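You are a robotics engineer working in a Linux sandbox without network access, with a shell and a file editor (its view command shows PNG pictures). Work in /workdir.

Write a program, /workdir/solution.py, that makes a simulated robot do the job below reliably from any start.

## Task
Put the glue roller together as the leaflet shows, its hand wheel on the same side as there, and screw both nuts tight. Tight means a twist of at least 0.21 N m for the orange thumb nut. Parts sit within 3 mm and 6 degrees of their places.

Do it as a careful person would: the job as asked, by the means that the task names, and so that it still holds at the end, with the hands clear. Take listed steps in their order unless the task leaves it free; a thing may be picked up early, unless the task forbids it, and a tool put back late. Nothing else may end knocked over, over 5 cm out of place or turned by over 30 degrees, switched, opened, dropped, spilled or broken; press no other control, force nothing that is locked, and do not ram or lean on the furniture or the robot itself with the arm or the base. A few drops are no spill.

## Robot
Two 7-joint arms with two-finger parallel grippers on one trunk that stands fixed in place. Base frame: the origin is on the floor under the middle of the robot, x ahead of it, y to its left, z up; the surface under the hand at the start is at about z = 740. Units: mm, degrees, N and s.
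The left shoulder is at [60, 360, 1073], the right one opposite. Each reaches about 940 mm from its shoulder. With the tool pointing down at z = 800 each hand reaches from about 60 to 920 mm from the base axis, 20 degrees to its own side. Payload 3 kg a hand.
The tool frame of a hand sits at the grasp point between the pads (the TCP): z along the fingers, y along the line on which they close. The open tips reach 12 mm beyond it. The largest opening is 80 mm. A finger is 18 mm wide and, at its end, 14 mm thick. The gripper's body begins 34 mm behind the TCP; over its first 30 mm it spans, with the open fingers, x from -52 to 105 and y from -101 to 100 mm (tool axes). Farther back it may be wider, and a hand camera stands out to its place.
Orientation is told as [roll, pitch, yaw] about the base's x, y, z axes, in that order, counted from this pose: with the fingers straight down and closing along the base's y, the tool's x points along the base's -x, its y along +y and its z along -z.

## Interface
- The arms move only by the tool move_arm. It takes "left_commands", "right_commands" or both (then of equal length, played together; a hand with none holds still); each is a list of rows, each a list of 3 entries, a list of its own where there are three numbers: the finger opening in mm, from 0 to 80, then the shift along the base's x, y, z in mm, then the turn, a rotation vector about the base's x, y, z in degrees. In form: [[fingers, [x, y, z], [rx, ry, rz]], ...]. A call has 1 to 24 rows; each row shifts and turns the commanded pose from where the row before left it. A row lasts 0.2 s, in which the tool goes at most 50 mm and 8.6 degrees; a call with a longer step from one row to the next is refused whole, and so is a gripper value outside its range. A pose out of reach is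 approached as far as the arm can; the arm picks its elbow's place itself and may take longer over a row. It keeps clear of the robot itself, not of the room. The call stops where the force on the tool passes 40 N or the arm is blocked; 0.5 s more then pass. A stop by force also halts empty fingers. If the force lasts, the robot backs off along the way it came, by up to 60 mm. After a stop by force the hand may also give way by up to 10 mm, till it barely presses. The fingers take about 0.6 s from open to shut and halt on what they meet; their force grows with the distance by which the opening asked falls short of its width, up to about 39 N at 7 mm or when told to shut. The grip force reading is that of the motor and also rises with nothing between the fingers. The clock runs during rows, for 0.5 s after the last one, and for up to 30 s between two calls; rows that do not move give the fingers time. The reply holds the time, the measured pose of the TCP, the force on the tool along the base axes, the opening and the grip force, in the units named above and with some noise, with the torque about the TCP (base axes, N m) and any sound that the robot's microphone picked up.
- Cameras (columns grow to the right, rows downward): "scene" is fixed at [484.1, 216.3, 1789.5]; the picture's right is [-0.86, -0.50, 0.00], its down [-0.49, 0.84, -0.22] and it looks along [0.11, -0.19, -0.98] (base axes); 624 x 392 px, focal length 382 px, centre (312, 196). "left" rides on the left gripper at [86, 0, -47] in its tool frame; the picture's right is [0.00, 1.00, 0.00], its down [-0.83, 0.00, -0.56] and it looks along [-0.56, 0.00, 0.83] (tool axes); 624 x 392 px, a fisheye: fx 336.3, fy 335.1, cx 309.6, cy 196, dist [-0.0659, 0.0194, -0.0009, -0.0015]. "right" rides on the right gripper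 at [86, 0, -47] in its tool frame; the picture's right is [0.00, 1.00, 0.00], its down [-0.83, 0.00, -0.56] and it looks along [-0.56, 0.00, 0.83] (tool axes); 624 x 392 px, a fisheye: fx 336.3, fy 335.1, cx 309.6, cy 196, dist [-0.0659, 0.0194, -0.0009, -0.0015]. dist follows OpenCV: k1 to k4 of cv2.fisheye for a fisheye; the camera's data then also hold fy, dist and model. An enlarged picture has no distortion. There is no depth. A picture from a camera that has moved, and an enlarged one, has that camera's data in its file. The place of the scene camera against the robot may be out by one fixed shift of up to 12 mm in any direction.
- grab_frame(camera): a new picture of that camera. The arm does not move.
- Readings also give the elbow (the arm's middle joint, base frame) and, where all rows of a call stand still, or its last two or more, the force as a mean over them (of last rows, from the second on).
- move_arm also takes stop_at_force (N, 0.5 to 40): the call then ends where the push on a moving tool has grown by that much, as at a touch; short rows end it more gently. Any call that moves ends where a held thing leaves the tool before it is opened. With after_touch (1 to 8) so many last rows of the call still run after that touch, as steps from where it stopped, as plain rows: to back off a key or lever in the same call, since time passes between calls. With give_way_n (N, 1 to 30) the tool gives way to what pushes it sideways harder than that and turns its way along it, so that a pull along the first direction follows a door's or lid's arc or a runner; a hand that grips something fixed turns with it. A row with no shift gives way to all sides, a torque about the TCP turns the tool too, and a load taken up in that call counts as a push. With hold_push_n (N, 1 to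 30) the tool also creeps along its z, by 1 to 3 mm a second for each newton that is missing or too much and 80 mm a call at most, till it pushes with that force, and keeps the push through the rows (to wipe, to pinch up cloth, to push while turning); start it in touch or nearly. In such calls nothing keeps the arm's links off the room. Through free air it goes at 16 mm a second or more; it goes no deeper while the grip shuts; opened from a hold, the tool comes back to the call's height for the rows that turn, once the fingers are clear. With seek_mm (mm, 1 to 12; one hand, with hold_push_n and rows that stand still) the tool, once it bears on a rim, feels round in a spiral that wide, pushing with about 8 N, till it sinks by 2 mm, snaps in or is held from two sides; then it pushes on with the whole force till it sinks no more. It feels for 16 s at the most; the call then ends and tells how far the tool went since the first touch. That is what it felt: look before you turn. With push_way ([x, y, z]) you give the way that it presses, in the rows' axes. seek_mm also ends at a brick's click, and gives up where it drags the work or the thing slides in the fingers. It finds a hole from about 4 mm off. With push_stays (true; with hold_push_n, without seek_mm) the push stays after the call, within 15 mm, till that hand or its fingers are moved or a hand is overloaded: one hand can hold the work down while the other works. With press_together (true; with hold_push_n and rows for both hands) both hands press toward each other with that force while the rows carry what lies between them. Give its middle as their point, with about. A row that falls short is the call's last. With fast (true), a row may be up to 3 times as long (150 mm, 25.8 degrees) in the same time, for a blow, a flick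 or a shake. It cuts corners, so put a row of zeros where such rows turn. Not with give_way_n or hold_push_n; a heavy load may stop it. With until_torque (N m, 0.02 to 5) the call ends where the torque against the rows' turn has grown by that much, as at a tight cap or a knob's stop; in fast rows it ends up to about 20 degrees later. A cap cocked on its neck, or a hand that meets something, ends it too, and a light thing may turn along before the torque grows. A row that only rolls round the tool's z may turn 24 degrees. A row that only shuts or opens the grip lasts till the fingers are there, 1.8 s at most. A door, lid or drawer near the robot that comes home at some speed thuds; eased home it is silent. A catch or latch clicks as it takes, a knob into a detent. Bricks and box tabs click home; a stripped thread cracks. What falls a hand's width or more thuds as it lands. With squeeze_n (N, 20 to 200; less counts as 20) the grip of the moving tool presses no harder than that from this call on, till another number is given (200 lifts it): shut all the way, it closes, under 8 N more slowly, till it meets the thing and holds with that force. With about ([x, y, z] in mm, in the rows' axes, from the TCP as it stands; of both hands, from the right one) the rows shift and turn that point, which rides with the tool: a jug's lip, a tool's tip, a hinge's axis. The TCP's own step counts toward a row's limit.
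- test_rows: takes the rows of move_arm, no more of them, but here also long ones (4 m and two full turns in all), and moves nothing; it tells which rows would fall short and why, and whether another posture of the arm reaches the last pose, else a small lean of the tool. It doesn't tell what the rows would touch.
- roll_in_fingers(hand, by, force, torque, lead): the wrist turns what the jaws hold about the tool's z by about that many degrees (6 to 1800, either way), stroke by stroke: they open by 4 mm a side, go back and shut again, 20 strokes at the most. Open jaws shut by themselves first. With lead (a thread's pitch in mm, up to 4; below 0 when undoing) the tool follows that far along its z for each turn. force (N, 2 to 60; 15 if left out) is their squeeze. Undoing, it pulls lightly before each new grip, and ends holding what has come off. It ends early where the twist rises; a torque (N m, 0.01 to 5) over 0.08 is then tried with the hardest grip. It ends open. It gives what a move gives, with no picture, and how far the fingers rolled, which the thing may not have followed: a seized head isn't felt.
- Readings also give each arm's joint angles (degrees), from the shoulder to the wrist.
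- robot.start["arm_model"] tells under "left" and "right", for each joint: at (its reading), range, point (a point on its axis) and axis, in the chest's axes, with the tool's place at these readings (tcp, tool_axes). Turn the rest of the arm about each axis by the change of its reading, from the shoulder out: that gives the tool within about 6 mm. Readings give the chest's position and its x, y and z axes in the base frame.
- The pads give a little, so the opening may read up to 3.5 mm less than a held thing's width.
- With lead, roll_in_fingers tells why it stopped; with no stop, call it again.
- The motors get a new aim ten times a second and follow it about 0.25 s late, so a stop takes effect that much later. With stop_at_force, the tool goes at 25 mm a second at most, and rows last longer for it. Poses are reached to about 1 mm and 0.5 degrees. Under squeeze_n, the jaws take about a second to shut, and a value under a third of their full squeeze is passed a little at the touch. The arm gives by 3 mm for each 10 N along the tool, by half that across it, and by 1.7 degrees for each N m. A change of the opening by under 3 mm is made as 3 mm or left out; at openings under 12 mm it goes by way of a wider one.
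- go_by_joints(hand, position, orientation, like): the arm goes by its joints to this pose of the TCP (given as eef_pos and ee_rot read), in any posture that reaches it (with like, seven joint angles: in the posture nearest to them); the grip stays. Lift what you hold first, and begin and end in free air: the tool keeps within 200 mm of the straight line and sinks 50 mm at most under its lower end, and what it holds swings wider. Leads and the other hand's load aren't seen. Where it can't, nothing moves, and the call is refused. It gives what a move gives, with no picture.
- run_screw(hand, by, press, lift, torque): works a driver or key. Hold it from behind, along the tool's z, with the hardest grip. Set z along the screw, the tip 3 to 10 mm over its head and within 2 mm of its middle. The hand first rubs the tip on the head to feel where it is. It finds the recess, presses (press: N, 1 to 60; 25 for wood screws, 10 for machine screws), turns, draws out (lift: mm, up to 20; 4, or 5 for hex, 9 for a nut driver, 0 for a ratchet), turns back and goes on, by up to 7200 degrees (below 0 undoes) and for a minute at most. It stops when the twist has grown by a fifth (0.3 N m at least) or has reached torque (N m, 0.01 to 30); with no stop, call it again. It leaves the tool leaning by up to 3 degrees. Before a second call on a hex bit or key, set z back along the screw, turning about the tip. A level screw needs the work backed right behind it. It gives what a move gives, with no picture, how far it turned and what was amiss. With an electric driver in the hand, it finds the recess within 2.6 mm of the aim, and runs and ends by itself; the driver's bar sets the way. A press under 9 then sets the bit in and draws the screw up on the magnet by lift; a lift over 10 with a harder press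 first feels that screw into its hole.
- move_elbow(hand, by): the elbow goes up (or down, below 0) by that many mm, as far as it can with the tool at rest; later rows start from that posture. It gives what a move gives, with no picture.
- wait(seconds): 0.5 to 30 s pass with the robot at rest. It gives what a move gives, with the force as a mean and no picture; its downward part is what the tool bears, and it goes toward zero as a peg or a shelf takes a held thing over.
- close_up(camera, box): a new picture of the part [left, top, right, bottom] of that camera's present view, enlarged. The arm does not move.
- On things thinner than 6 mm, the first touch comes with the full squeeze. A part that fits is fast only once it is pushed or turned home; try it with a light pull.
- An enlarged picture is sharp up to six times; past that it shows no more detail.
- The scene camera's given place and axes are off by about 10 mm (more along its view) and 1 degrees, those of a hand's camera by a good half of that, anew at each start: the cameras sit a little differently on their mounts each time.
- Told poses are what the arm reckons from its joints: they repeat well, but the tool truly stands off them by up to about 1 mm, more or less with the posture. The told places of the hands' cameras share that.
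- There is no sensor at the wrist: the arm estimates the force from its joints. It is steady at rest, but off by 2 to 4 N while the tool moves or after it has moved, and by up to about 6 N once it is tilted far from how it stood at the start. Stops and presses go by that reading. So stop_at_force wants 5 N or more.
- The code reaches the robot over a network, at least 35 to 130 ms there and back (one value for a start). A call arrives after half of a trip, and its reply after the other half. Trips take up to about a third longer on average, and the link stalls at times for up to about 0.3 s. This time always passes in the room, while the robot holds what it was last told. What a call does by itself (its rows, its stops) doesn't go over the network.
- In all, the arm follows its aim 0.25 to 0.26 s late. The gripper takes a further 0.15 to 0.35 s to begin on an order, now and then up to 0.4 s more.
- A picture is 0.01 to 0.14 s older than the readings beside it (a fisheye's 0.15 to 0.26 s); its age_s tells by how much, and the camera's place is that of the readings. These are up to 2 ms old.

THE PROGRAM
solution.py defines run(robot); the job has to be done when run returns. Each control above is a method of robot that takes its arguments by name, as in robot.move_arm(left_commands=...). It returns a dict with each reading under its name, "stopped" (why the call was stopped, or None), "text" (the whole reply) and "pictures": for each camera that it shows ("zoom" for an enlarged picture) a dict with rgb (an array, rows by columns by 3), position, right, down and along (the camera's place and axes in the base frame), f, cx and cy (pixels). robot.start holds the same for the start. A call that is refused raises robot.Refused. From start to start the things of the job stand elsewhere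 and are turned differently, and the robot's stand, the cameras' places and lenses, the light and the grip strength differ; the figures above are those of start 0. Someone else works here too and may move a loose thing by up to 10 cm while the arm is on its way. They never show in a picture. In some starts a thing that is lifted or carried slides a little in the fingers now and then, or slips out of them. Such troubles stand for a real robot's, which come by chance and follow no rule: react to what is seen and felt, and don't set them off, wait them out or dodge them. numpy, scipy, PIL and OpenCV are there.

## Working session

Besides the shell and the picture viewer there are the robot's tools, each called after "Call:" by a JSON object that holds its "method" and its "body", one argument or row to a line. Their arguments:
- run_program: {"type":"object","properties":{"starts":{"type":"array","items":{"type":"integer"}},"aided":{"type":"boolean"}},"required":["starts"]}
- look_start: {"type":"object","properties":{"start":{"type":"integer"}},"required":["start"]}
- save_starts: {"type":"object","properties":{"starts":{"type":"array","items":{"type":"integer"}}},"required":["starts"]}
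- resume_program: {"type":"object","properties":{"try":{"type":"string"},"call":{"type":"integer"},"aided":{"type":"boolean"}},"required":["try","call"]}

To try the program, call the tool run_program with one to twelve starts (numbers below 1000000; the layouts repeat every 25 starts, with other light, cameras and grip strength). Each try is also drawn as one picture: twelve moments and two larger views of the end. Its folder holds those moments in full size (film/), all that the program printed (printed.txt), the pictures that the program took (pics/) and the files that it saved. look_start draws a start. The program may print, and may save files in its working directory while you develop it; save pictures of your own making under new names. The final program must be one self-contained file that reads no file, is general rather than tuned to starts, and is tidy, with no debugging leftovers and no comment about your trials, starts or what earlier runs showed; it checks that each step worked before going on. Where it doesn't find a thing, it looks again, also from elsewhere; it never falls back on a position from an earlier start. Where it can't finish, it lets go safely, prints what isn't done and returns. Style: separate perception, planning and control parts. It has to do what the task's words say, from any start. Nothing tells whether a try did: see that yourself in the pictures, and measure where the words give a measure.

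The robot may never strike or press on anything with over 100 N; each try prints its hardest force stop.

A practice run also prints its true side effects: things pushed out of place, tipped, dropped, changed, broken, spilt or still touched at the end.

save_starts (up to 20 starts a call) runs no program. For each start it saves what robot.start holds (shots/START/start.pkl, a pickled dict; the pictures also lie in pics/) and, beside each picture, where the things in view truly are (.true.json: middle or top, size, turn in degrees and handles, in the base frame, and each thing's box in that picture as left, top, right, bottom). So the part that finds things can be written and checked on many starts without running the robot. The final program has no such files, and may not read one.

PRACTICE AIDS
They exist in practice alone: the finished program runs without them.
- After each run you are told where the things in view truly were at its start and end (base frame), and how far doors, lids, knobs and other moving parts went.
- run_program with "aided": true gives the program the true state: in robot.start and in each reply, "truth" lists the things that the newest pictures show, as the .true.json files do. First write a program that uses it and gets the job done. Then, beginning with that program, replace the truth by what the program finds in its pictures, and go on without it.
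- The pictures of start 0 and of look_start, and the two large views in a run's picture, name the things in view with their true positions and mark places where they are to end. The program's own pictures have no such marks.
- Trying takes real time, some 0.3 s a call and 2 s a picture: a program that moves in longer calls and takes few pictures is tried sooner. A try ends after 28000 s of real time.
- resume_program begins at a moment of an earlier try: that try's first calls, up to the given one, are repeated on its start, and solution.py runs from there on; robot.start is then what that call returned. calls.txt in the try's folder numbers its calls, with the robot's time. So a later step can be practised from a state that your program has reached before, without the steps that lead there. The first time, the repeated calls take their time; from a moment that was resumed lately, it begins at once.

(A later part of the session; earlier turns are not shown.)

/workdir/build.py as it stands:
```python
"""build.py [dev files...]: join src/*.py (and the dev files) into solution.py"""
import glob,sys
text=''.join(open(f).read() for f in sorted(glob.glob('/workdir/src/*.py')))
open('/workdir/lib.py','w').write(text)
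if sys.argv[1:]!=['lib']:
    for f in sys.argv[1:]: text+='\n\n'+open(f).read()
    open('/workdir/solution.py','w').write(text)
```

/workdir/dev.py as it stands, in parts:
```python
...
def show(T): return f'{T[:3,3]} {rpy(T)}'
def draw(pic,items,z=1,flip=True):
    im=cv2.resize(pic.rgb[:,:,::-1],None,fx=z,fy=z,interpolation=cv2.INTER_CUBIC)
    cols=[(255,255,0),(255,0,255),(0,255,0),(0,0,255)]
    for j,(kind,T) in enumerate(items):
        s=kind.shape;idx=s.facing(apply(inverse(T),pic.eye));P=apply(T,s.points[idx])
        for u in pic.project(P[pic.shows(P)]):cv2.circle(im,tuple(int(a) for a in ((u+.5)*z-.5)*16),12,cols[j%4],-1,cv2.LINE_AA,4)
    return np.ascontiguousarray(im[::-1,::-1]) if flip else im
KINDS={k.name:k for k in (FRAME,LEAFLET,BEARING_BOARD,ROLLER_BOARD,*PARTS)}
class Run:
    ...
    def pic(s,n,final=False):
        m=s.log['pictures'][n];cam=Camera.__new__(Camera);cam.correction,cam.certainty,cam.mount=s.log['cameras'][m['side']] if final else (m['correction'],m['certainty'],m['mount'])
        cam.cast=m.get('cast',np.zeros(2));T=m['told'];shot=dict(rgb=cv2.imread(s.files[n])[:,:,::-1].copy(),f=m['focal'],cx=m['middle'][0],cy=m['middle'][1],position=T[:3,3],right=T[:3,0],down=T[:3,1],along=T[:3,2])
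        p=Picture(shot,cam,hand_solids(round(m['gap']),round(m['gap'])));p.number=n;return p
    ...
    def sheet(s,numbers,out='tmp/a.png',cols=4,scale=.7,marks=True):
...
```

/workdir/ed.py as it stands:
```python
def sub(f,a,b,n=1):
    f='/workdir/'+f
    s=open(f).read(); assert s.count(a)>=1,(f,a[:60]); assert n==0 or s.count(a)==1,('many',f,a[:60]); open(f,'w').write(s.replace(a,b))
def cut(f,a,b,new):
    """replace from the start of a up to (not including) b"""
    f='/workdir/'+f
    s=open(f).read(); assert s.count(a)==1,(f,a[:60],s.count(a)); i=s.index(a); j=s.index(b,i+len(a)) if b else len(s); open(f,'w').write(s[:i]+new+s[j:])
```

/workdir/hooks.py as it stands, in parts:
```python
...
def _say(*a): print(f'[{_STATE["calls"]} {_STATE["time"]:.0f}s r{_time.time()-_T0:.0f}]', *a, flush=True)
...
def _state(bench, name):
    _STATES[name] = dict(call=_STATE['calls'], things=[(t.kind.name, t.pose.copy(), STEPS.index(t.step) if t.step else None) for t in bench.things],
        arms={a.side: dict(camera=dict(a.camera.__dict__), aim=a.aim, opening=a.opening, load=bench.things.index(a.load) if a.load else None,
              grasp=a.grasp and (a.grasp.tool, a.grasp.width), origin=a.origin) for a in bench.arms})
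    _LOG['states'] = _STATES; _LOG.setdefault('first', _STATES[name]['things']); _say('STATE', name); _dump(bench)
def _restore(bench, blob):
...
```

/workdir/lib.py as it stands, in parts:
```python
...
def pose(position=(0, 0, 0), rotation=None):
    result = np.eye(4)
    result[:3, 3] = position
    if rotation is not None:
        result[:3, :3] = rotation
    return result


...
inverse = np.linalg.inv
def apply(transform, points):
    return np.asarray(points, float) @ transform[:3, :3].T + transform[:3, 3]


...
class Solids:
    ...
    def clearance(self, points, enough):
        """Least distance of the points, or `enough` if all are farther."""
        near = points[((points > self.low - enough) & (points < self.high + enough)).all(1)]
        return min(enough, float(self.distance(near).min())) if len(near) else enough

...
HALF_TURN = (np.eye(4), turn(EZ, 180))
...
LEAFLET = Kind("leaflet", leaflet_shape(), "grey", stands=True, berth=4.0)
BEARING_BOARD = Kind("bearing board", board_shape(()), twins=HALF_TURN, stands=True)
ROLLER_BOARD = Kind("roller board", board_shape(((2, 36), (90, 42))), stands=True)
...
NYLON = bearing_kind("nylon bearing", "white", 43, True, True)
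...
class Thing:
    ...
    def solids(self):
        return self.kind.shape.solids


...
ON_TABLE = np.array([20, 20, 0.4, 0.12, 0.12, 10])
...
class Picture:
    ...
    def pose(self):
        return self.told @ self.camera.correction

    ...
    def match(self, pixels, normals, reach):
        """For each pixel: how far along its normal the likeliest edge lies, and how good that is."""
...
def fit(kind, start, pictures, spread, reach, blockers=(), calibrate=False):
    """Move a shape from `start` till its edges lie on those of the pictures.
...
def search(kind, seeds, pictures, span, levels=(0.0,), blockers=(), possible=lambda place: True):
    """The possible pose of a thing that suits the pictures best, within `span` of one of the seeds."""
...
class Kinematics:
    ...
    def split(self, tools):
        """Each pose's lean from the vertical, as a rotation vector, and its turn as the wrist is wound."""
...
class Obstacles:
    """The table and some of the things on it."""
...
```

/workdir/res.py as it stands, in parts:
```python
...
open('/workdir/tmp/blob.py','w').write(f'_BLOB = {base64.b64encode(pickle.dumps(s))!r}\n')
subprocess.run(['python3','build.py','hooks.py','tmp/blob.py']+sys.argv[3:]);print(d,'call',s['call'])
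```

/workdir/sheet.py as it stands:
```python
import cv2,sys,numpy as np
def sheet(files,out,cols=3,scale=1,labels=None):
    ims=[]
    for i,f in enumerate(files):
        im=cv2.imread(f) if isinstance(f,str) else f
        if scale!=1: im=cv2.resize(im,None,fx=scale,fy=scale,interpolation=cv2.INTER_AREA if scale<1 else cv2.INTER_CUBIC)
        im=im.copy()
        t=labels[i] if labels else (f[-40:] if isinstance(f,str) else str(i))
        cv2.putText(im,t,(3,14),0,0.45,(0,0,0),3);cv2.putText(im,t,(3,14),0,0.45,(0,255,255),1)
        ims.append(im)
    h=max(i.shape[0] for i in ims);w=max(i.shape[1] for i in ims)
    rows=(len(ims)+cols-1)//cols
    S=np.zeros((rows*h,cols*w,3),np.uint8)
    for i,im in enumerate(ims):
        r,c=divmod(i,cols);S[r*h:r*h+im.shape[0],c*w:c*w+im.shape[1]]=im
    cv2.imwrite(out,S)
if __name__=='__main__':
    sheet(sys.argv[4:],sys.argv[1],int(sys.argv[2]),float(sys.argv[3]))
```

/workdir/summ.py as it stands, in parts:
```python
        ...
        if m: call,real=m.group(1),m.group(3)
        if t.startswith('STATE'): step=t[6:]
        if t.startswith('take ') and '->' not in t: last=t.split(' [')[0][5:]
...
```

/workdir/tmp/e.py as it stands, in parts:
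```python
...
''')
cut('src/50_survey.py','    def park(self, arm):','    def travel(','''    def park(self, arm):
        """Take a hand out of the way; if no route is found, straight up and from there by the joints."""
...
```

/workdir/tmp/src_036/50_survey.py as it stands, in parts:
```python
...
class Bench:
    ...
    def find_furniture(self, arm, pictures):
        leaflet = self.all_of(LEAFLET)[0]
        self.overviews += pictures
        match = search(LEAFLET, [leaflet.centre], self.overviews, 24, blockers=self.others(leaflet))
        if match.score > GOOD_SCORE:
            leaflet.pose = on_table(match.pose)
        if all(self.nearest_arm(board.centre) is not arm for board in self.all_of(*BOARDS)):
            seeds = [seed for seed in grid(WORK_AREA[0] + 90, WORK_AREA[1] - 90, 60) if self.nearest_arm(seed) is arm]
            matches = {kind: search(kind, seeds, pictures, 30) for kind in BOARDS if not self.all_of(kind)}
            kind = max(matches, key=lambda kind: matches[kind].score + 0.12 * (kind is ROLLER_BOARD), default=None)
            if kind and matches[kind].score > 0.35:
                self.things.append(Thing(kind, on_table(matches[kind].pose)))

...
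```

```bash
cd /workdir && grep -n -E 'patches|nylon|STATE|Setback' runs/037_start109/log.txt | cut -c1-420 | head -70
```

```text
14:[44 72s r47] patches gold 668,237 a7857 | green 765,193 a3609 | grey 764,123 a255 | white 544,307 a140 | white 769,260 a326 | white 764,123 a362 | grey 518,529 a17353 | white 528,530 a21415 | green 748,195 a4132 | grey 746,123 a310 | grey 846,184 a3630 | grey 845,65 a492 | white 751,262 a424 | white 747,123 a414 | white 847,177 a5913
25:[83 140s r87] patches blue 697,-387 a594 | grey 771,-338 a802 | grey 672,-456 a879 | orange 595,-384 a710 | white 771,-339 a891 | white 672,-456 a1004 | grey 641,-248 a4403 | white 641,-249 a4569 | blue 844,-381 a504 | gold 838,-321 a776 | gold 840,-449 a763 | grey 770,-334 a1178 | grey 943,-412 a701 | orange 881,-311 a779 | white 770,-334 a1327 | white 872,-263 a1013 | white 932,-406 a1534 | grey 883,-272 a618 | 
37:[120 174s r263]   search nylon bearing p[31, 39] 0.29 seen 0.97 tint 0.86 [ 773.3 -333.2  764.6] [  65.   -14.2 -152.1] 
40:[120 174s r265]   search nylon bearing p[33, 42] 0.71 seen 0.97 tint 0.98 [ 862.5 -262.2  769.8] [-0.1  0.  -4.7] 
41:[127 197s r273]   search nylon bearing p[47, 48] 0.78 seen 0.96 tint 1.00 [ 862.5 -262.2  769.6] [  0.   -0.  175.3] 
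47:[130 206s r412]   search nylon bearing p[40, 49] 0.74 seen 1.00 tint 1.00 [ 926.5 -403.8  762. ] [-0.   0.  24.5] 
54:[176 305s r480]   search nylon bearing p[62, 63] 0.38 seen 1.00 tint 0.98 [831.  169.  771.1] [-86.1   5.7   0. ] 
55:[184 318s r490]   search nylon bearing p[64, 65] 0.32 seen 0.92 tint 0.76 [828.9 168.  762.8] [ 88.9  34.7 177.9] 
57:[199 343s r507] patches grey 552,127 a214 | grey 540,152 a178 | grey 561,343 a240 | grey 515,382 a356 | white 523,556 a9161 | white 498,315 a10665
59:[213 368s r526] patches white 653,-557 a767 | white 812,-546 a201 | grey 854,-272 a339 | white 860,-268 a740
60:[219 381s r534]   search nylon bearing p[74, 75] 0.26 seen 1.00 tint 0.07 [ 671.1 -553.4  773. ] [ 35.5  20.4 -89.9] 
61:[226 394s r543]   search nylon bearing p[76, 77] 0.75 seen 0.98 tint 1.00 [ 862.4 -262.2  769.6] [  0.1   0.  175.3] 
62:[233 405s r552]   search nylon bearing p[78, 79] 0.78 seen 0.96 tint 1.00 [ 862.5 -262.3  769.6] [  0.   -0.  175.4] 
63:[240 416s r563]   search nylon bearing p[80, 81] 0.18 seen 0.99 tint 0.00 [ 809.2 -569.   773.3] [ -2.2 -18.9  90.1] 
64:[250 432s r576]   search nylon bearing p[82, 83] 0.15 seen 1.00 tint 0.58 [500.  543.7 777.5] [37.8 32.8 -0.1] 
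65:[250 432s r576] STATE surveyed
96:[323 564s r679] STATE dragged
99:Setback: the glue trough is not where it was.
105:[343 607s r705] patches 
106:[348 619s r712] patches gold 685,196 a7359 | white 508,343 a1353
107:[354 629s r720]   search nylon bearing p[101, 102] 0.25 seen 1.00 tint 0.45 [483.9 327.5 757.2] [ 85.7 -29.7   5.7] 
125:[391 688s r767] STATE step0
145:[428 746s r829] STATE step1
154:[452 792s r864] patches gold 660,-338 a825
155:[452 792s r864] patches 
173:[488 846s r910] STATE step2
190:[518 898s r953] STATE step3
191:[533 921s r966] patches white 491,247 a28999 | orange 839,265 a148
192:[549 951s r980] patches grey 543,-100 a1871 | white 883,-271 a449
193:[556 962s r986]   search nylon bearing p[139, 140] 0.74 seen 0.98 tint 1.00 [ 862.4 -262.2  769.9] [-0.   0.  -4.7] 
194:[564 975s r993]   search nylon bearing p[141, 142] 0.78 seen 0.97 tint 0.98 [ 862.3 -262.4  769.9] [  0.1  -0.1 175.3] 
195:[579 1000s r1129] patches grey 517,-16 a686 | white 524,-71 a157 | white 519,-1 a1481 | grey 868,-270 a422 | white 867,-271 a534 | grey 876,-258 a671 | white 871,-261 a1051
196:[594 1028s r1150] patches grey 514,197 a864 | grey 513,401 a559 | grey 982,-15 a499
197:[604 1051s r1166]   search nylon bearing p[151, 152] 0.26 seen 0.95 tint 0.42 [536.4  -8.  777.5] [  38.4   -9.1 -116.5] 
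198:[611 1065s r1176]   search nylon bearing p[153, 154] 0.74 seen 0.98 tint 1.00 [ 862.4 -262.2  769.6] [  0.   -0.  175.3] 
199:[619 1083s r1187]   search nylon bearing p[155, 156] 0.72 seen 0.94 tint 0.95 [ 862.6 -262.2  769.7] [-0.  -0.1 -4.7] 
200:[635 1118s r1209] patches white 494,-555 a7645 | white 865,-263 a534 | white 877,-270 a352
201:[651 1150s r1228] patches white 522,255 a1797 | white 498,485 a21901 | orange 838,265 a142
202:[658 1163s r1238]   search nylon bearing p[165, 166] 0.32 seen 1.00 tint 0.50 [510.4 268.4 761.2] [  77.3  -58.3 -165.4] 
203:[665 1181s r1249]   search nylon bearing p[167, 168] 0.76 seen 0.98 tint 1.00 [ 862.4 -262.3  769.7] [  0.   -0.1 175.4] 
204:[673 1198s r1259]   search nylon bearing p[169, 170] 0.73 seen 0.94 tint 0.98 [ 862.3 -262.3  769.9] [  0.1   0.  175.3] 
205:[679 1211s r1268]   search nylon bearing p[171, 172] 0.28 seen 1.00 tint 0.00 [ 504.7 -550.9  774.2] [ 65.6  -6.8 176.5] 
206:[695 1243s r1287] patches white 723,-559 a589 | grey 801,-560 a956 | grey 852,-277 a392 | white 859,-273 a797
207:[712 1278s r1309] patches 
208:[721 1297s r1321]   search nylon bearing p[181, 182] 0.74 seen 0.99 tint 1.00 [ 862.4 -262.5  770. ] [-0.1  0.1 -4.6] 
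209:[728 1313s r1330]   search nylon bearing p[183, 184] 0.73 seen 0.94 tint 0.95 [ 862.4 -262.3  769.7] [-0.  -0.  -4.7] 
210:[734 1325s r1337]   search nylon bearing p[185, 186] 0.20 seen 1.00 tint 0.08 [ 699.  -585.8  764. ] [ 49.1 -80.1 130.6] 
211:[734 1325s r1338] take nylon bearing [ 926.5 -403.8  761.5] right w36 tcp[-12.    0.   10.8] lean 30 open 54 cost 2.7+2.6
212:[740 1339s r1344]   best nylon bearing p[187] 0.70 seen 1.00 tint 1.00 [ 926.6 -404.4  762. ] [-0.1 -0.4 24.7] n1 moved [-0.2 -0.6  0.5] [-0.  -0.4  0.1]
214:[748 1350s r1351]   best nylon bearing p[188] 0.70 seen 1.00 tint 1.00 [ 926.6 -404.1  801. ] [ 0.3  1.1 24.6] n1 moved [-0.1 -0.2  0.4] [ 0.1  0.8 -0.1]
216:[748 1350s r1351] put_down nylon bearing
219:[760 1378s r1370] patches grey 731,-355 a629 | white 881,-271 a1125 | white 727,-354 a957
220:[760 1378s r1370] patches 
221:[769 1390s r1382]   search nylon bearing p[190, 192] 0.73 seen 0.96 tint 0.98 [ 862.6 -262.4  769.9] [-0.1  0.1 -4.7] 
222:[776 1404s r1391]   search nylon bearing p[194, 195] 0.77 seen 0.97 tint 0.98 [ 862.5 -262.2  769.6] [  0.1  -0.1 175.3] 
223:[776 1404s r1391]   search nylon bearing p[191, 193] 0.75 seen 1.00 tint 0.77 [ 720.3 -337.4  770. ] [ -0.1  -0.  -90.6] 
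224:[780 1413s r1396] patches grey 865,-250 a389 | white 863,-257 a754
225:[780 1413s r1396] patches 
226:[787 1426s r1404]   search nylon bearing p[197, 198] 0.72 seen 0.94 tint 0.95 [ 862.3 -262.4  769.8] [-0.  -0.  -4.7] 
227:[795 1444s r1415]   search nylon bearing p[199, 200] 0.74 seen 0.99 tint 0.98 [ 862.4 -262.4  769.8] [  0.1  -0.  175.4] 
228:[811 1471s r1435] patches grey 958,-551 a122 | white 959,-550 a130 | white 785,-553 a604 | grey 898,-270 a611 | white 882,-270 a1305
229:[827 1503s r1458] patches orange 839,265 a141 | white 977,263 a122
230:[834 1520s r1471]   search nylon bearing p[209, 210] 0.77 seen 0.98 tint 1.00 [ 862.4 -262.3  769.9] [-0.   0.  -4.6] 
231:[844 1543s r1484]   search nylon bearing p[211, 212] 0.78 seen 0.97 tint 0.96 [ 862.6 -262.2  769.9] [  0.1  -0.1 175.3] 
232:[851 1557s r1493]   search nylon bearing p[213, 214] 0.28 seen 1.00 tint 0.00 [ 778.1 -558.9  759.1] [-89.6 -30.4  90. ] 
233:[865 1579s r1508] patches white 492,-559 a8144 | grey 877,-267 a517 | white 871,-270 a887 | white 877,-271 a327
234:[879 1610s r1525] patches grey 519,222 a192 | grey 566,189 a131 | grey 492,463 a15314 | white 520,501 a29988 | orange 837,124 a47
235:[887 1629s r1536]   search nylon bearing p[223, 224] 0.75 seen 0.98 tint 1.00 [ 862.2 -262.4  770.1] [  0.1  -0.1 175.4] 
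236:[895 1646s r1549]   search nylon bearing p[225, 226] 0.74 seen 0.94 tint 1.00 [ 862.4 -262.2  769.7] [-0.  -0.  -4.7] 
237:[901 1660s r1559]   search nylon bearing p[227, 228] 0.33 seen 1.00 tint 0.02 [ 502.1 -554.5  775.7] [  64.7   -5.1 -179.6] 
```

```bash
cd /workdir && head -30 runs/037_start109/log.txt | grep -E 'leaflet|board' | cut -c1-200; cat > tmp/t3.py <<'E'
import sys;sys.path.insert(0,'/workdir')
from dev import *
r=Run('037_start109');st=r.log['states']['surveyed'];T=[Thing(KINDS[n],P) for n,P,j in st['things']]
e=[e for e in r.events if e.get('kind')=='nylon bearing' and e['pictures']==[47,48]][0]
for t in T:
    room=Obstacles([t]).room(NYLON.shape.solids,e['pose'],20)
    d=min(NYLON.shape.solids.clearance(apply(inverse(e['pose'])@t.pose,t.solids.cloud),30),t.solids.clearance(apply(inverse(t.pose)@e['pose'],NYLON.shape.solids.cloud),30))
    print(t.kind.name,show(t.pose),round(d,1))
ims=[draw(r.pic(n),[(t.kind,t.pose) for t in T if t.kind in (LEAFLET,BEARING_BOARD)]+[(NYLON,e['pose'])]) for n in (0,33,47,48)]
sheet(ims,'tmp/a.png',4,.7,list('abcd'))
E
./py tmp/t3.py
```

```text
[4 5s r4]   search leaflet p[0] 0.72 seen 0.96 tint 0.46 [960.6  71.5 736.8] [  0.2   0.1 -97.4] 
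[44 72s r44]   search leaflet p[0, 7, 8, 9, 10] 0.71 seen 0.30 tint 0.27 [957.   62.2 739.3] [  0.   -0.3 -97. ] 
[44 72s r45]   search roller board p[7, 8, 9, 10] 0.70 seen 0.66 tint 0.00 [743.5 182.6 739.9] [ -0.   -0.1 -91.6] 
[44 72s r47]   search bearing board p[7, 8, 9, 10] 0.84 seen 0.63 tint 0.00 [743.4 182.5 739.8] [ 0.   0.  88.4] 
[83 140s r85]   search leaflet p[0, 7, 8, 9, 10, 17, 18, 19, 20] 0.78 seen 0.20 tint 0.46 [957.8  62.  740. ] [  0.   -0.2 -97.2] 
[83 140s r87]   search roller board p[17, 18, 19, 20] 0.38 seen 0.59 tint 0.00 [ 756.9 -339.1  740.2] [  0.   -0.  -89.9] 
frame [786.59 -94.7  740.  ] [  0.    0.  156.8] 30
leaflet [952.65  61.71 740.  ] [  0.     0.   -96.82] 30
bearing board [743.44 182.49 740.  ] [ 0.    0.   88.42] 30
roller board [ 756.93 -339.15  740.  ] [  0.     0.   -89.94] -4.9
thumb nut [ 596.33 -386.48  740.  ] [   0.      0.   -126.58] 30
blue cap [ 695.71 -387.24  756.63] [ 0.   -0.   46.38] 30
bridge bar [ 671.71 -457.38  752.  ] [ -0.     0.   -63.36] 30
feed table [ 648.28 -255.27  748.  ] [  0.    -0.   -33.39] 30
thumb nut [ 879.65 -312.22  748.  ] [  0.     0.   107.33] 16.2
bridge bar [ 771.74 -336.58  752.  ] [ 0.    0.   28.05] 30
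bronze bearing [ 840.19 -450.78  757.  ] [ -0.     0.   -41.43] 30
blue cap [ 841.96 -382.48  756.63] [  0.    -0.   -76.45] 30
bronze bearing [ 838.77 -321.3   757.  ] [ 0.   -0.    6.74] 21.5
nylon bearing [ 926.52 -403.78  761.5 ] [-0.    0.   24.51] 30
rubber roller [746.08 192.48 771.57] [  0.     0.16 -91.72] 30
glue trough [662.87 233.01 748.  ] [ -0.     0.   -80.94] 30
steel roller [834.16 189.72 777.36] [ -0.    -0.01 -91.73] 30
```

View /workdir/tmp/a.png

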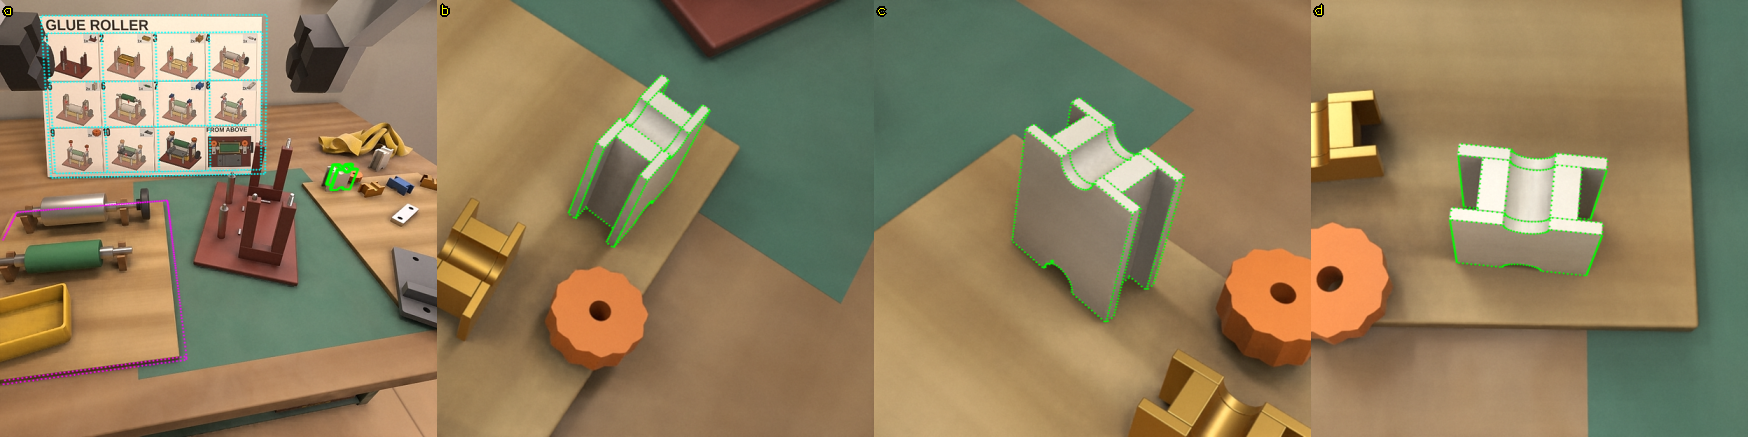

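```bash
cd /workdir && for d in runs/02[7-9]_* runs/03[367]_*; do echo -n "$(basename $d) "; grep -E 'search (roller|bearing) board' $d/log.txt | head -3 | sed -E 's/.*search (.)[a-z]* board p\[[^]]*\] ([0-9.]+) seen ([0-9.]+) tint [0-9.]+ \[ *([-0-9.]+) +([-0-9.]+).*/\1 \2 (\3) y\5/' | tr '\n' '|'; echo; done
```

```text
027_start0 r 0.63 (0.53) y349.9|b 0.72 (0.50) y349.8|b 0.79 (0.55) y-189.5|
027_start1 r 0.58 (0.54) y239.8|b 0.63 (0.53) y239.3|b 0.58 (0.54) y-289.4|
027_start2 r 0.57 (0.44) y325.4|b 0.62 (0.46) y324.8|b 0.66 (0.50) y-241.9|
027_start4 r 0.63 (0.58) y279.8|b 0.63 (0.52) y280.4|b 0.82 (0.55) y-241.5|
027_start5 r 0.64 (0.53) y254.3|b 0.68 (0.50) y254.2|b 0.83 (0.58) y-290.9|
027_start6 r 0.63 (0.44) y354.8|b 0.74 (0.42) y354.4|b 0.82 (0.45) y-190.1|
028_start10 r 0.53 (0.58) y260.1|b 0.58 (0.55) y260.|b 0.94 (0.46) y-291.5|
028_start11 r 0.48 (0.54) y248.4|b 0.56 (0.50) y248.3|b 0.78 (0.46) y-290.6|
028_start12 r 0.62 (0.54) y286.2|b 0.65 (0.50) y286.2|b 0.85 (0.47) y-289.7|
028_start7 r 0.58 (0.62) y304.5|b 0.58 (0.54) y304.3|b 0.77 (0.60) y-241.|
028_start8 r 0.60 (0.53) y249.9|b 0.65 (0.50) y249.8|b 0.86 (0.43) y-299.2|
028_start9 r 0.68 (0.66) y181.9|b 0.79 (0.62) y181.7|b 0.73 (0.56) y-340.1|
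029_start13 r 0.67 (0.53) y284.2|b 0.76 (0.54) y284.1|b 0.84 (0.46) y-290.9|
029_start14 r 0.62 (0.54) y265.3|b 0.70 (0.53) y265.2|b 0.82 (0.47) y-292.9|
029_start15 r 0.70 (0.56) y299.9|b 0.70 (0.57) y299.8|b 0.82 (0.50) y-239.|
029_start16 r 0.60 (0.41) y249.4|b 0.70 (0.43) y249.4|b 0.65 (0.60) y-292.|
029_start17 r 0.69 (0.60) y340.3|b 0.74 (0.53) y340.3|b 0.79 (0.45) y-240.4|
029_start18 r 0.64 (0.48) y265.6|b 0.72 (0.48) y265.7|b 0.84 (0.43) y-290.9|
033_start19 r 0.58 (0.55) y284.2|b 0.56 (0.54) y284.6|b 0.76 (0.58) y-291.1|
033_start20 r 0.63 (0.51) y179.4|b 0.70 (0.53) y179.4|b 0.76 (0.53) y-341.2|
033_start21 r 0.58 (0.53) y258.9|b 0.66 (0.50) y258.8|b 0.80 (0.56) y-289.9|
033_start22 r 0.62 (0.54) y211.9|b 0.69 (0.48) y211.7|b 0.75 (0.42) y-340.8|
033_start23 r 0.64 (0.54) y248.6|b 0.70 (0.54) y248.5|b 0.74 (0.56) y-290.1|
033_start24 r 0.56 (0.56) y304.4|b 0.61 (0.55) y304.5|b 0.81 (0.45) y-240.3|
036_start126 r 0.71 (0.46) y239.4|b 0.71 (0.52) y239.5|b 0.57 (0.54) y-288.4|
036_start130 r 0.63 (0.53) y253.9|b 0.68 (0.50) y253.8|b 0.85 (0.59) y-291.3|
036_start131 r 0.64 (0.44) y353.1|b 0.76 (0.43) y352.6|b 0.90 (0.47) y-190.1|
036_start135 r 0.54 (0.58) y261.1|b 0.51 (0.54) y261.2|b 0.81 (0.47) y-290.6|
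036_start138 r 0.68 (0.52) y284.6|b 0.77 (0.50) y284.5|b 0.79 (0.47) y-290.4|
036_start148 r 0.67 (0.37) y248.9|b 0.68 (0.37) y249.|b 0.72 (0.58) y-290.5|
037_start100 r 0.63 (0.53) y350.1|b 0.72 (0.50) y350.1|b 0.72 (0.61) y-190.9|
037_start102 r 0.71 (0.41) y326.5|b 0.73 (0.44) y326.3|b 0.72 (0.50) y-241.6|
037_start103 r 0.54 (0.58) y314.2|b 0.57 (0.56) y314.|b 0.88 (0.68) y-240.4|
037_start104 r 0.65 (0.58) y279.6|b 0.64 (0.54) y280.|b 0.80 (0.55) y-241.6|
037_start107 r 0.56 (0.62) y304.4|b 0.56 (0.55) y304.4|b 0.78 (0.60) y-239.7|
037_start108 r 0.61 (0.53) y250.2|b 0.65 (0.50) y250.2|b 0.83 (0.47) y-299.6|
037_start109 r 0.70 (0.66) y182.6|b 0.84 (0.63) y182.5|r 0.38 (0.59) y-339.1|
037_start111 r 0.53 (0.54) y247.5|b 0.59 (0.50) y247.|b 0.82 (0.46) y-290.6|
037_start112 r 0.63 (0.52) y287.|b 0.67 (0.52) y286.9|b 0.71 (0.59) y-289.6|
037_start114 r 0.62 (0.53) y264.6|b 0.67 (0.54) y264.4|b 0.75 (0.46) y-291.7|
037_start115 r 0.61 (0.47) y300.|b 0.58 (0.49) y300.2|b 0.69 (0.50) y-240.6|
037_start117 r 0.65 (0.60) y340.1|b 0.68 (0.57) y340.4|b 0.69 (0.44) y-240.8|
```

```bash
cd /workdir && cat > tmp/t4.py <<'E'
import sys;sys.path.insert(0,'/workdir')
from dev import *
import os
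ds=sorted(glob.glob('/workdir/runs/02[7-9]_*')+glob.glob('/workdir/runs/03[367]_*'))
for d in ds:
    if not os.path.exists(d+'/log.pkl'): continue
    r=Run(d);ev=[e for e in r.events if e.get('kind','').endswith('board') and e['what']=='search'];out=[];done=set()
    for e in ev:
        key=tuple(e['pictures'])
        if key in done: continue
        done.add(key);pics=[r.pic(n) for n in e['pictures']]
        b=search(BEARING_BOARD,e['seeds'],pics,30);ro=search(ROLLER_BOARD,e['seeds'],pics,30)
        fs=[fit(ROLLER_BOARD,b.pose@t,pics,ON_TABLE,1.5) for t in HALF_TURN];b2=fit(BEARING_BOARD,b.pose,pics,ON_TABLE,1.5)
        q=lambda m,b:(m.score*m.length-b.score*b.length)/(m.length-b.length)
        out.append(f'y{b.pose[1,3]:.0f} ev {ro.evidence:.0f}/{b.evidence:.0f} q {q(ro,b):.2f} | {q(fs[0],b2):.2f} {q(fs[1],b2):.2f}')
    print(d.split('/')[-1],' ;; '.join(out),flush=True)
E
timeout 570 ./py tmp/t4.py
```

```text
027_start0 y350 ev 453/297 q 0.53 | 0.05 0.53 ;; y-190 ev 196/354 q 0.04 | 0.04 0.02
027_start1 y239 ev 389/230 q 0.54 | 0.07 0.51 ;; y-289 ev 66/205 q 0.06 | 0.03 0.01
027_start2 y325 ev 304/190 q 0.52 | 0.04 0.53 ;; y-242 ev 123/243 q 0.07 | 0.08 0.02
027_start4 y280 ev 490/239 q 0.63 | 0.05 0.62 ;; y-241 ev 256/384 q 0.04 | 0.04 0.03
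027_start5 y254 ev 457/255 q 0.60 | 0.06 0.60 ;; y-291 ev 299/415 q 0.08 | 0.08 0.03
027_start6 y354 ev 375/241 q 0.53 | 0.08 0.57 ;; y-190 ev 123/266 q 0.02 | 0.03 0.02
028_start10 y260 ev 347/209 q 0.49 | 0.06 0.48 ;; y-292 ev 217/351 q 0.01 | 0.03 0.01
028_start11 y248 ev 250/171 q 0.41 | 0.07 0.41 ;; y-291 ev 123/265 q 0.02 | 0.02 0.01
028_start12 y286 ev 437/228 q 0.59 | 0.05 0.59 ;; y-290 ev 179/307 q 0.03 | 0.02 0.03
028_start7 y304 ev 439/210 q 0.58 | 0.05 0.57 ;; y-241 ev 196/371 q 0.02 | 0.02 0.04
028_start8 y250 ev 399/232 q 0.55 | 0.08 0.54 ;; y-299 ev 178/288 q 0.09 | 0.09 0.04
028_start9 y182 ev 616/392 q 0.57 | 0.09 0.57 ;; y-340 ev 123/323 q 0.03 | 0.02 0.03
029_start13 y284 ev 487/309 q 0.57 | 0.09 0.57 ;; y-291 ev 169/294 q 0.03 | 0.01 0.04
029_start14 y265 ev 443/289 q 0.53 | 0.05 0.53 ;; y-293 ev 168/287 q 0.04 | 0.04 0.04
029_start15 y300 ev 591/311 q 0.70 | 0.05 0.72 ;; y-239 ev 205/345 q 0.03 | 0.04 0.05
029_start16 y249 ev 300/204 q 0.49 | 0.04 0.49 ;; y-292 ev 173/284 q 0.11 | 0.08 0.04
029_start17 y340 ev 612/323 q 0.65 | 0.06 0.65 ;; y-240 ev 97/254 q 0.03 | 0.03 0.03
029_start18 y266 ev 395/240 q 0.56 | 0.06 0.56 ;; y-291 ev 133/278 q -0.04 | 0.02 0.02
033_start19 y285 ev 403/190 q 0.61 | 0.09 0.63 ;; y-291 ev 220/365 q 0.04 | 0.05 0.04
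033_start20 y179 ev 431/296 q 0.53 | 0.05 0.54 ;; y-341 ev 211/342 q 0.05 | 0.05 0.07
033_start21 y259 ev 370/236 q 0.50 | 0.06 0.50 ;; y-290 ev 229/381 q 0.03 | 0.03 0.03
033_start22 y212 ev 425/224 q 0.57 | 0.07 0.57 ;; y-341 ev 114/237 q 0.08 | 0.04 0.08
033_start23 y249 ev 485/301 q 0.57 | 0.07 0.60 ;; y-290 ev 203/335 q 0.07 | 0.06 0.02
033_start24 y304 ev 373/231 q 0.51 | 0.09 0.51 ;; y-240 ev 131/272 q 0.04 | 0.04 0.03
036_start126 y240 ev 490/277 q 0.72 | 0.06 0.59 ;; y-288 ev 46/197 q 0.03 | 0.02 0.01
036_start130 y254 ev 441/254 q 0.58 | 0.07 0.57 ;; y-291 ev 326/441 q 0.08 | 0.08 0.02
036_start131 y353 ev 386/251 q 0.53 | 0.07 0.58 ;; y-190 ev 178/319 q 0.03 | 0.03 0.02
036_start135 y261 ev 346/153 q 0.56 | 0.07 0.52 ;; y-291 ev 150/287 q 0.03 | 0.03 0.01
036_start138 y285 ev 504/305 q 0.60 | 0.07 0.60 ;; y-290 ev 149/275 q 0.04 | 0.02 0.04
036_start148 y249 ev 319/151 q 0.66 | 0.04 0.67 ;; y-290 ev 193/329 q 0.06 | 0.06 0.02
037_start103 y314 ev 358/202 q 0.51 | 0.07 0.48 ;; y-240 ev 338/457 q 0.13 | 0.06 0.13
037_start104 y280 ev 529/260 q 0.66 | 0.07 0.65 ;; y-242 ev 238/370 q 0.04 | 0.04 0.02
037_start107 y304 ev 409/203 q 0.55 | 0.07 0.54 ;; y-240 ev 214/387 q 0.03 | 0.03 0.05
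037_start108 y250 ev 414/237 q 0.56 | 0.07 0.56 ;; y-300 ev 190/293 q 0.10 | 0.10 0.05
037_start109 y182 ev 644/438 q 0.55 | 0.09 0.55 ;; y-339 ev 119/317 q 0.03 | 0.02 0.03
037_start111 y247 ev 313/195 q 0.47 | 0.04 0.47 ;; y-291 ev 150/283 q 0.01 | 0.03 0.01
037_start112 y287 ev 460/275 q 0.59 | 0.04 0.59 ;; y-290 ev 178/332 q 0.03 | 0.02 0.07
037_start114 y264 ev 427/272 q 0.55 | 0.06 0.53 ;; y-292 ev 128/249 q 0.04 | 0.04 0.03
037_start115 y300 ev 372/177 q 0.65 | 0.08 0.67 ;; y-241 ev 161/260 q 0.11 | 0.03 0.05
037_start117 y340 ev 520/290 q 0.62 | 0.06 0.64 ;; y-241 ev 60/204 q 0.03 | 0.03 0.02
```

```bash
cd /workdir && python3 - <<'E'
from ed import *
sub('src/50_survey.py',"key=lambda kind: matches[kind].score + 0.12 * (kind is ROLLER_BOARD), default=None)","key=lambda kind: matches[kind].evidence, default=None)")
sub('hooks.py',"_say('STATE', name);","_say('STATE', name, 'rss', __import__('resource').getrusage(0).ru_maxrss // 1024);")
sub('summ.py',"step=t[6:]","step=t[6:]")
E
cat > tmp/audit.py <<'E'
import glob,re,collections,sys
import numpy as np
S=collections.defaultdict(list)
for d in sorted(sum((glob.glob('/workdir/runs/'+a) for a in sys.argv[1:]),[])):
    ctx='survey';name=d.split('start')[-1]
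    L=[re.sub(r'^\[.*?\] +','',l) for l in open(d+'/log.txt')]
    for i,t in enumerate(L):
        m=re.match(r'best (.*?) p\[(\d+)\] ([-\d.]+) seen ([\d.]+)',t)
        if not m: continue
        nxt=next((l for l in L[i+1:] if not l.startswith(('best','STOPPED','TEXT'))),'')
        prv=next((l for l in L[:i][::-1] if not l.startswith(('STOPPED','TEXT'))),'')
        ctx='take' if prv.startswith('take') and '->' not in prv else nxt.split()[0] if nxt else '?'
        if L[i+1].startswith(f'best {m.group(1)} p[{m.group(2)}]'): continue
        S[m.group(1),ctx].append((float(m.group(3)),float(m.group(4)),name,m.group(2)))
for k in sorted(S):
    v=sorted(S[k]);print(k,len(v),f'med {v[len(v)//2][0]:.2f}',' '.join(f'{a:.2f}/{b:.1f}@{n}p{p}' for a,b,n,p in v[:6] if a<0.6))
E
./py tmp/audit.py '03[367]_*' '02[89]_*'
```

```text
('blue cap', 'inspect') 63 med 0.83 
('blue cap', 'misfit') 167 med 0.67 0.55/0.9@135p123 0.56/0.8@115p125 0.57/0.9@114p139 0.57/0.9@135p122 0.58/0.8@17p132 0.58/0.9@114p138
('blue cap', 'pick_up') 77 med 0.74 0.58/0.9@12p120 0.59/0.9@126p113
('blue cap', 'take') 82 med 0.81 0.00/0.8@24p174 0.01/0.9@18p104 0.02/0.8@108p114 0.04/0.9@20p115
('bridge bar', 'inspect') 64 med 0.94 
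('bridge bar', 'misfit') 173 med 0.76 
('bridge bar', 'pick_up') 68 med 0.79 0.51/0.9@115p144 0.58/0.8@11p140
('bridge bar', 'take') 68 med 0.84 
('bronze bearing', 'inspect') 68 med 0.80 
('bronze bearing', 'misfit') 176 med 0.72 
('bronze bearing', 'pick_up') 74 med 0.77 
('bronze bearing', 'take') 78 med 0.78 0.00/1.0@135p70 0.01/1.0@19p87 0.04/1.0@115p80 0.05/0.9@9p70
('feed table', 'inspect') 30 med 0.84 
('feed table', 'misfit') 119 med 0.74 
('feed table', 'pick_up') 37 med 0.80 
('feed table', 'take') 38 med 0.81 
('frame', 'Setback:') 1 med 0.43 0.43/0.1@23p151
('frame', 'centre_on_nut') 161 med 0.70 0.46/0.1@135p151 0.46/0.1@22p134 0.47/0.1@108p155 0.50/0.1@114p163 0.50/0.1@138p146 0.50/0.1@114p172
('frame', 'inspect') 393 med 0.71 0.50/0.5@22p81 0.51/0.5@135p94 0.53/0.5@117p86 0.57/0.5@21p81 0.58/0.5@23p86 0.59/0.2@114p157
('frame', 'misfit') 1235 med 0.71 0.47/0.3@114p76 0.48/0.3@114p73 0.48/0.3@114p75 0.49/0.3@19p67 0.49/0.3@19p70 0.49/0.3@19p72
('frame', 'take') 75 med 0.72 
('glue trough', 'inspect') 35 med 0.86 
('glue trough', 'misfit') 108 med 0.65 0.52/1.0@115p76 0.54/1.0@115p72 0.54/1.0@115p75 0.55/1.0@22p69 0.56/0.7@11p75 0.56/0.7@11p72
('glue trough', 'pick_up') 36 med 0.68 0.58/1.0@11p69 0.59/1.0@22p68 0.59/1.0@126p68
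('glue trough', 'take') 37 med 0.74 0.17/0.9@109p96
('nylon bearing', 'inspect') 67 med 0.76 0.58/0.7@114p124
('nylon bearing', 'misfit') 177 med 0.71 
('nylon bearing', 'pick_up') 94 med 0.74 0.56/1.0@135p106 0.58/1.0@114p120 0.58/1.0@108p98
('nylon bearing', 'take') 104 med 0.79 0.53/0.5@114p125 0.57/1.0@23p99
('rubber roller', 'inspect') 32 med 0.83 
('rubber roller', 'misfit') 68 med 0.79 
('rubber roller', 'pick_up') 32 med 0.81 
('rubber roller', 'take') 32 med 0.87 
('steel roller', 'inspect') 34 med 0.76 
('steel roller', 'misfit') 77 med 0.77 
('steel roller', 'pick_up') 39 med 0.76 0.56/0.8@22p83 0.56/0.9@8p119
('steel roller', 'take') 41 med 0.72 0.16/1.0@17p87 0.59/1.0@115p97
('thumb nut', 'Setback:') 2 med 0.36 0.35/0.9@20p159 0.36/0.9@107p186
('thumb nut', 'centre_on_nut') 161 med 0.81 
('thumb nut', 'misfit') 170 med 0.72 
('thumb nut', 'pick_up') 85 med 0.77 
('thumb nut', 'take') 86 med 0.82 
```

```bash
cd /workdir && python3 build.py lib; awk '/^\[(22[0-9]|2[34][0-9]|25[0-9]|26[0-9]) /' runs/037_start114/log.txt | cut -c1-190 | head -40; cat > tmp/t2.py <<'E'
import sys;sys.path.insert(0,'/workdir')
from dev import *
r=Run('037_start114');r.sheet([73,76,77,78,123,124,125,126],cols=4,scale=.58)
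E
./py tmp/t2.py
```

```text
[220 402s r567]   best glue trough p[72] 0.60 seen 0.98 tint 1.00 [690.6  -3.8 894.5] [ -0.2   0.9 -61.3] n1 moved [-0.5 -0.2 -0.2] [-0.1  0.7 -0. ]
[220 402s r567]   best frame p[72] 0.76 seen 0.24 tint 0.90 [690.8  -5.  739.5] [ -0.    0.  -61.3] n1 moved [ 0.8 -0.6 -0.5] [-0.   0.  -0.2]
[220 402s r567] misfit -> [   0.1   -1.  -138. ] [-0.6 -0.6  0. ]
[225 412s r577]   best glue trough p[73] 0.69 seen 0.62 tint 1.00 [690.2  -3.4 757.6] [  0.1   0.4 -61.4] n1 moved [-1.5  0.1  0.4] [-0.1  0.2 -0.2]
[225 412s r577]   best frame p[73] 0.48 seen 0.28 tint 0.80 [690.8  -4.8 739.7] [ -0.1   0.  -61.2] n1 moved [-0.1  0.1 -0.3] [-0.1  0.   0. ]
[225 412s r577] misfit -> [ 0.7 -1.3 -0.9] [-0.5 -0.   0.2]
[228 416s r582]   best glue trough p[74] 0.60 seen 0.98 tint 1.00 [691.7  -6.7 894.5] [  0.   -0.4 -60.8] n1 moved [ 1.5 -0.1 -0.4] [-0.1 -0.2  0. ]
[228 416s r582]   best frame p[74] 0.78 seen 0.24 tint 0.82 [690.8  -4.9 739.7] [  0.    0.  -61.2] n1 moved [-0.  -0.  -0.3] [ 0.  0. -0.]
[228 416s r582] misfit -> [  -0.9    1.7 -137.7] [ 0.4  0.2 -0.5]
[233 427s r593]   best glue trough p[75] 0.68 seen 0.66 tint 1.00 [690.5  -3.3 757.7] [  0.2   0.3 -61.4] n1 moved [-1.8  0.1  0.5] [-0.   0.3 -0.1]
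[233 427s r593]   best frame p[75] 0.48 seen 0.28 tint 0.50 [690.9  -5.  739.8] [ -0.    0.  -61.2] n1 moved [ 0.1  0.  -0.2] [-0.  0.  0.]
[233 427s r593] misfit -> [ 0.5 -1.6 -0.9] [-0.4  0.1  0.2]
[237 431s r598]   best glue trough p[76] 0.67 seen 0.70 tint 1.00 [691.   -5.5 756.8] [ -0.4  -0.  -61.4] n1 moved [ 0.5 -0.  -0.2] [-0.  -0.1 -0.1]
[237 431s r598]   best frame p[76] 0.47 seen 0.27 tint 0.78 [690.9  -4.8 740.2] [ -0.    0.  -61.2] n1 moved [-0.2  0.1  0.2] [-0.  0.  0.]
[237 431s r598] misfit -> [0.  0.2 0.2] [ 0.2 -0.3  0.2]
[237 431s r598] line_up -> glue trough lean 10 fall 0.0 open 68 cost 1.0 depth 6.8
[238 434s r599] STOPPED move_arm stopped in row 8 (left hand): touch
[240 437s r602] lower -> 6.8 left 2.5 F[-1.1  2.6  7.4]
[241 446s r610] STOPPED move_arm stopped in row 3 (left hand): it sank and bears again, or is held from two sides; the commanded pose is now the measured one
[241 446s r610]    TEXT the left tool went since the first touch: [0.0, 0.9, -1.9]
[241 446s r610] feel_for_seat -> 2.0 stopped in row 3 (left hand): it sank and bears again, or is held from two sides; the comm
[246 453s r616]   best frame p[77] 0.75 seen 0.81 tint 0.65 [690.7  -4.2 739.9] [ -0.    0.1 -61.2] n1 moved [-0.6  0.2 -0.1] [-0.   0.1  0. ]
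[246 453s r616]   best glue trough p[77] 0.87 seen 1.00 tint 0.97 [691.3  -4.1 751.4] [  0.1   0.7 -61.9] n3 moved [0.2 0.5 1.6] [ 0.1  0.6 -0.7]
[246 453s r616] inspect -> glue trough False 0.87
[246 453s r616] take glue trough [691.2  -4.1 767. ] left w58 tcp[-10.   0.  20.] lean 1 open 76 cost 1.9+0.6
[251 463s r623]   best glue trough p[78] 0.80 seen 0.72 tint 0.96 [691.3  -4.5 751. ] [  0.    0.3 -61.9] n1 moved [ 0.6 -0.1 -1.2] [-0.  -0.4  0.1]
[255 471s r627] take -> gap 57.6 F[-0.2  0.8 -1. ] M[-0.2  0.1 -0. ] tcp[-10.2   0.1  19.8]
[259 475s r632]   best glue trough p[79] 0.69 seen 0.67 tint 1.00 [691.   -3.6 790.5] [ -0.    0.5 -61.8] n1 moved [-0.7 -0.1 -0.1] [0.  0.5 0.4]
[259 475s r632] pick_up -> gap 57.6 F[ 0.1  1.3 -0.6] M[-0.1  0.3 -0.1] tcp[-9.6  0.3 19.8] [-0.  -0.3 -0.4] x[ 0.5 -0.9 -0. ]
[262 479s r636]   best glue trough p[80] 0.60 seen 1.00 tint 1.00 [691.3  -5.2 894.9] [ -0.2  -0.4 -61.6] n1 moved [ 0.9  0.1 -0.3] [-0.  -0.3  0.1]
[262 479s r636]   best frame p[80] 0.64 seen 0.45 tint 0.73 [690.9  -4.9 739.8] [ -0.    0.  -61.3] n1 moved [ 0.7 -0.1 -0.2] [-0.   0.  -0.1]
[262 479s r636] misfit -> [  -0.3    0.2 -138.1] [0.4 0.1 0.4]
[267 489s r645]   best glue trough p[81] 0.65 seen 0.70 tint 1.00 [690.1  -4.6 757.4] [ -0.1   0.1 -60.9] n1 moved [-0.6 -0.2  0.3] [-0.1  0.   0.3]
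[267 489s r645]   best frame p[81] 0.53 seen 0.29 tint 0.73 [690.9  -4.9 739.8] [ -0.1  -0.  -61.3] n1 moved [ 0.  -0.1 -0.2] [-0.1 -0.  -0. ]
[267 489s r645] misfit -> [ 0.4  0.1 -0.2] [-0.1  0.  -0.2]
[267 489s r645] line_up -> glue trough lean 0 fall 0.0 open 68 cost 0.9 depth 7.2
[269 493s r648] lower -> 7.2 left 0.0 F[-0.9  1.   2.4]
```

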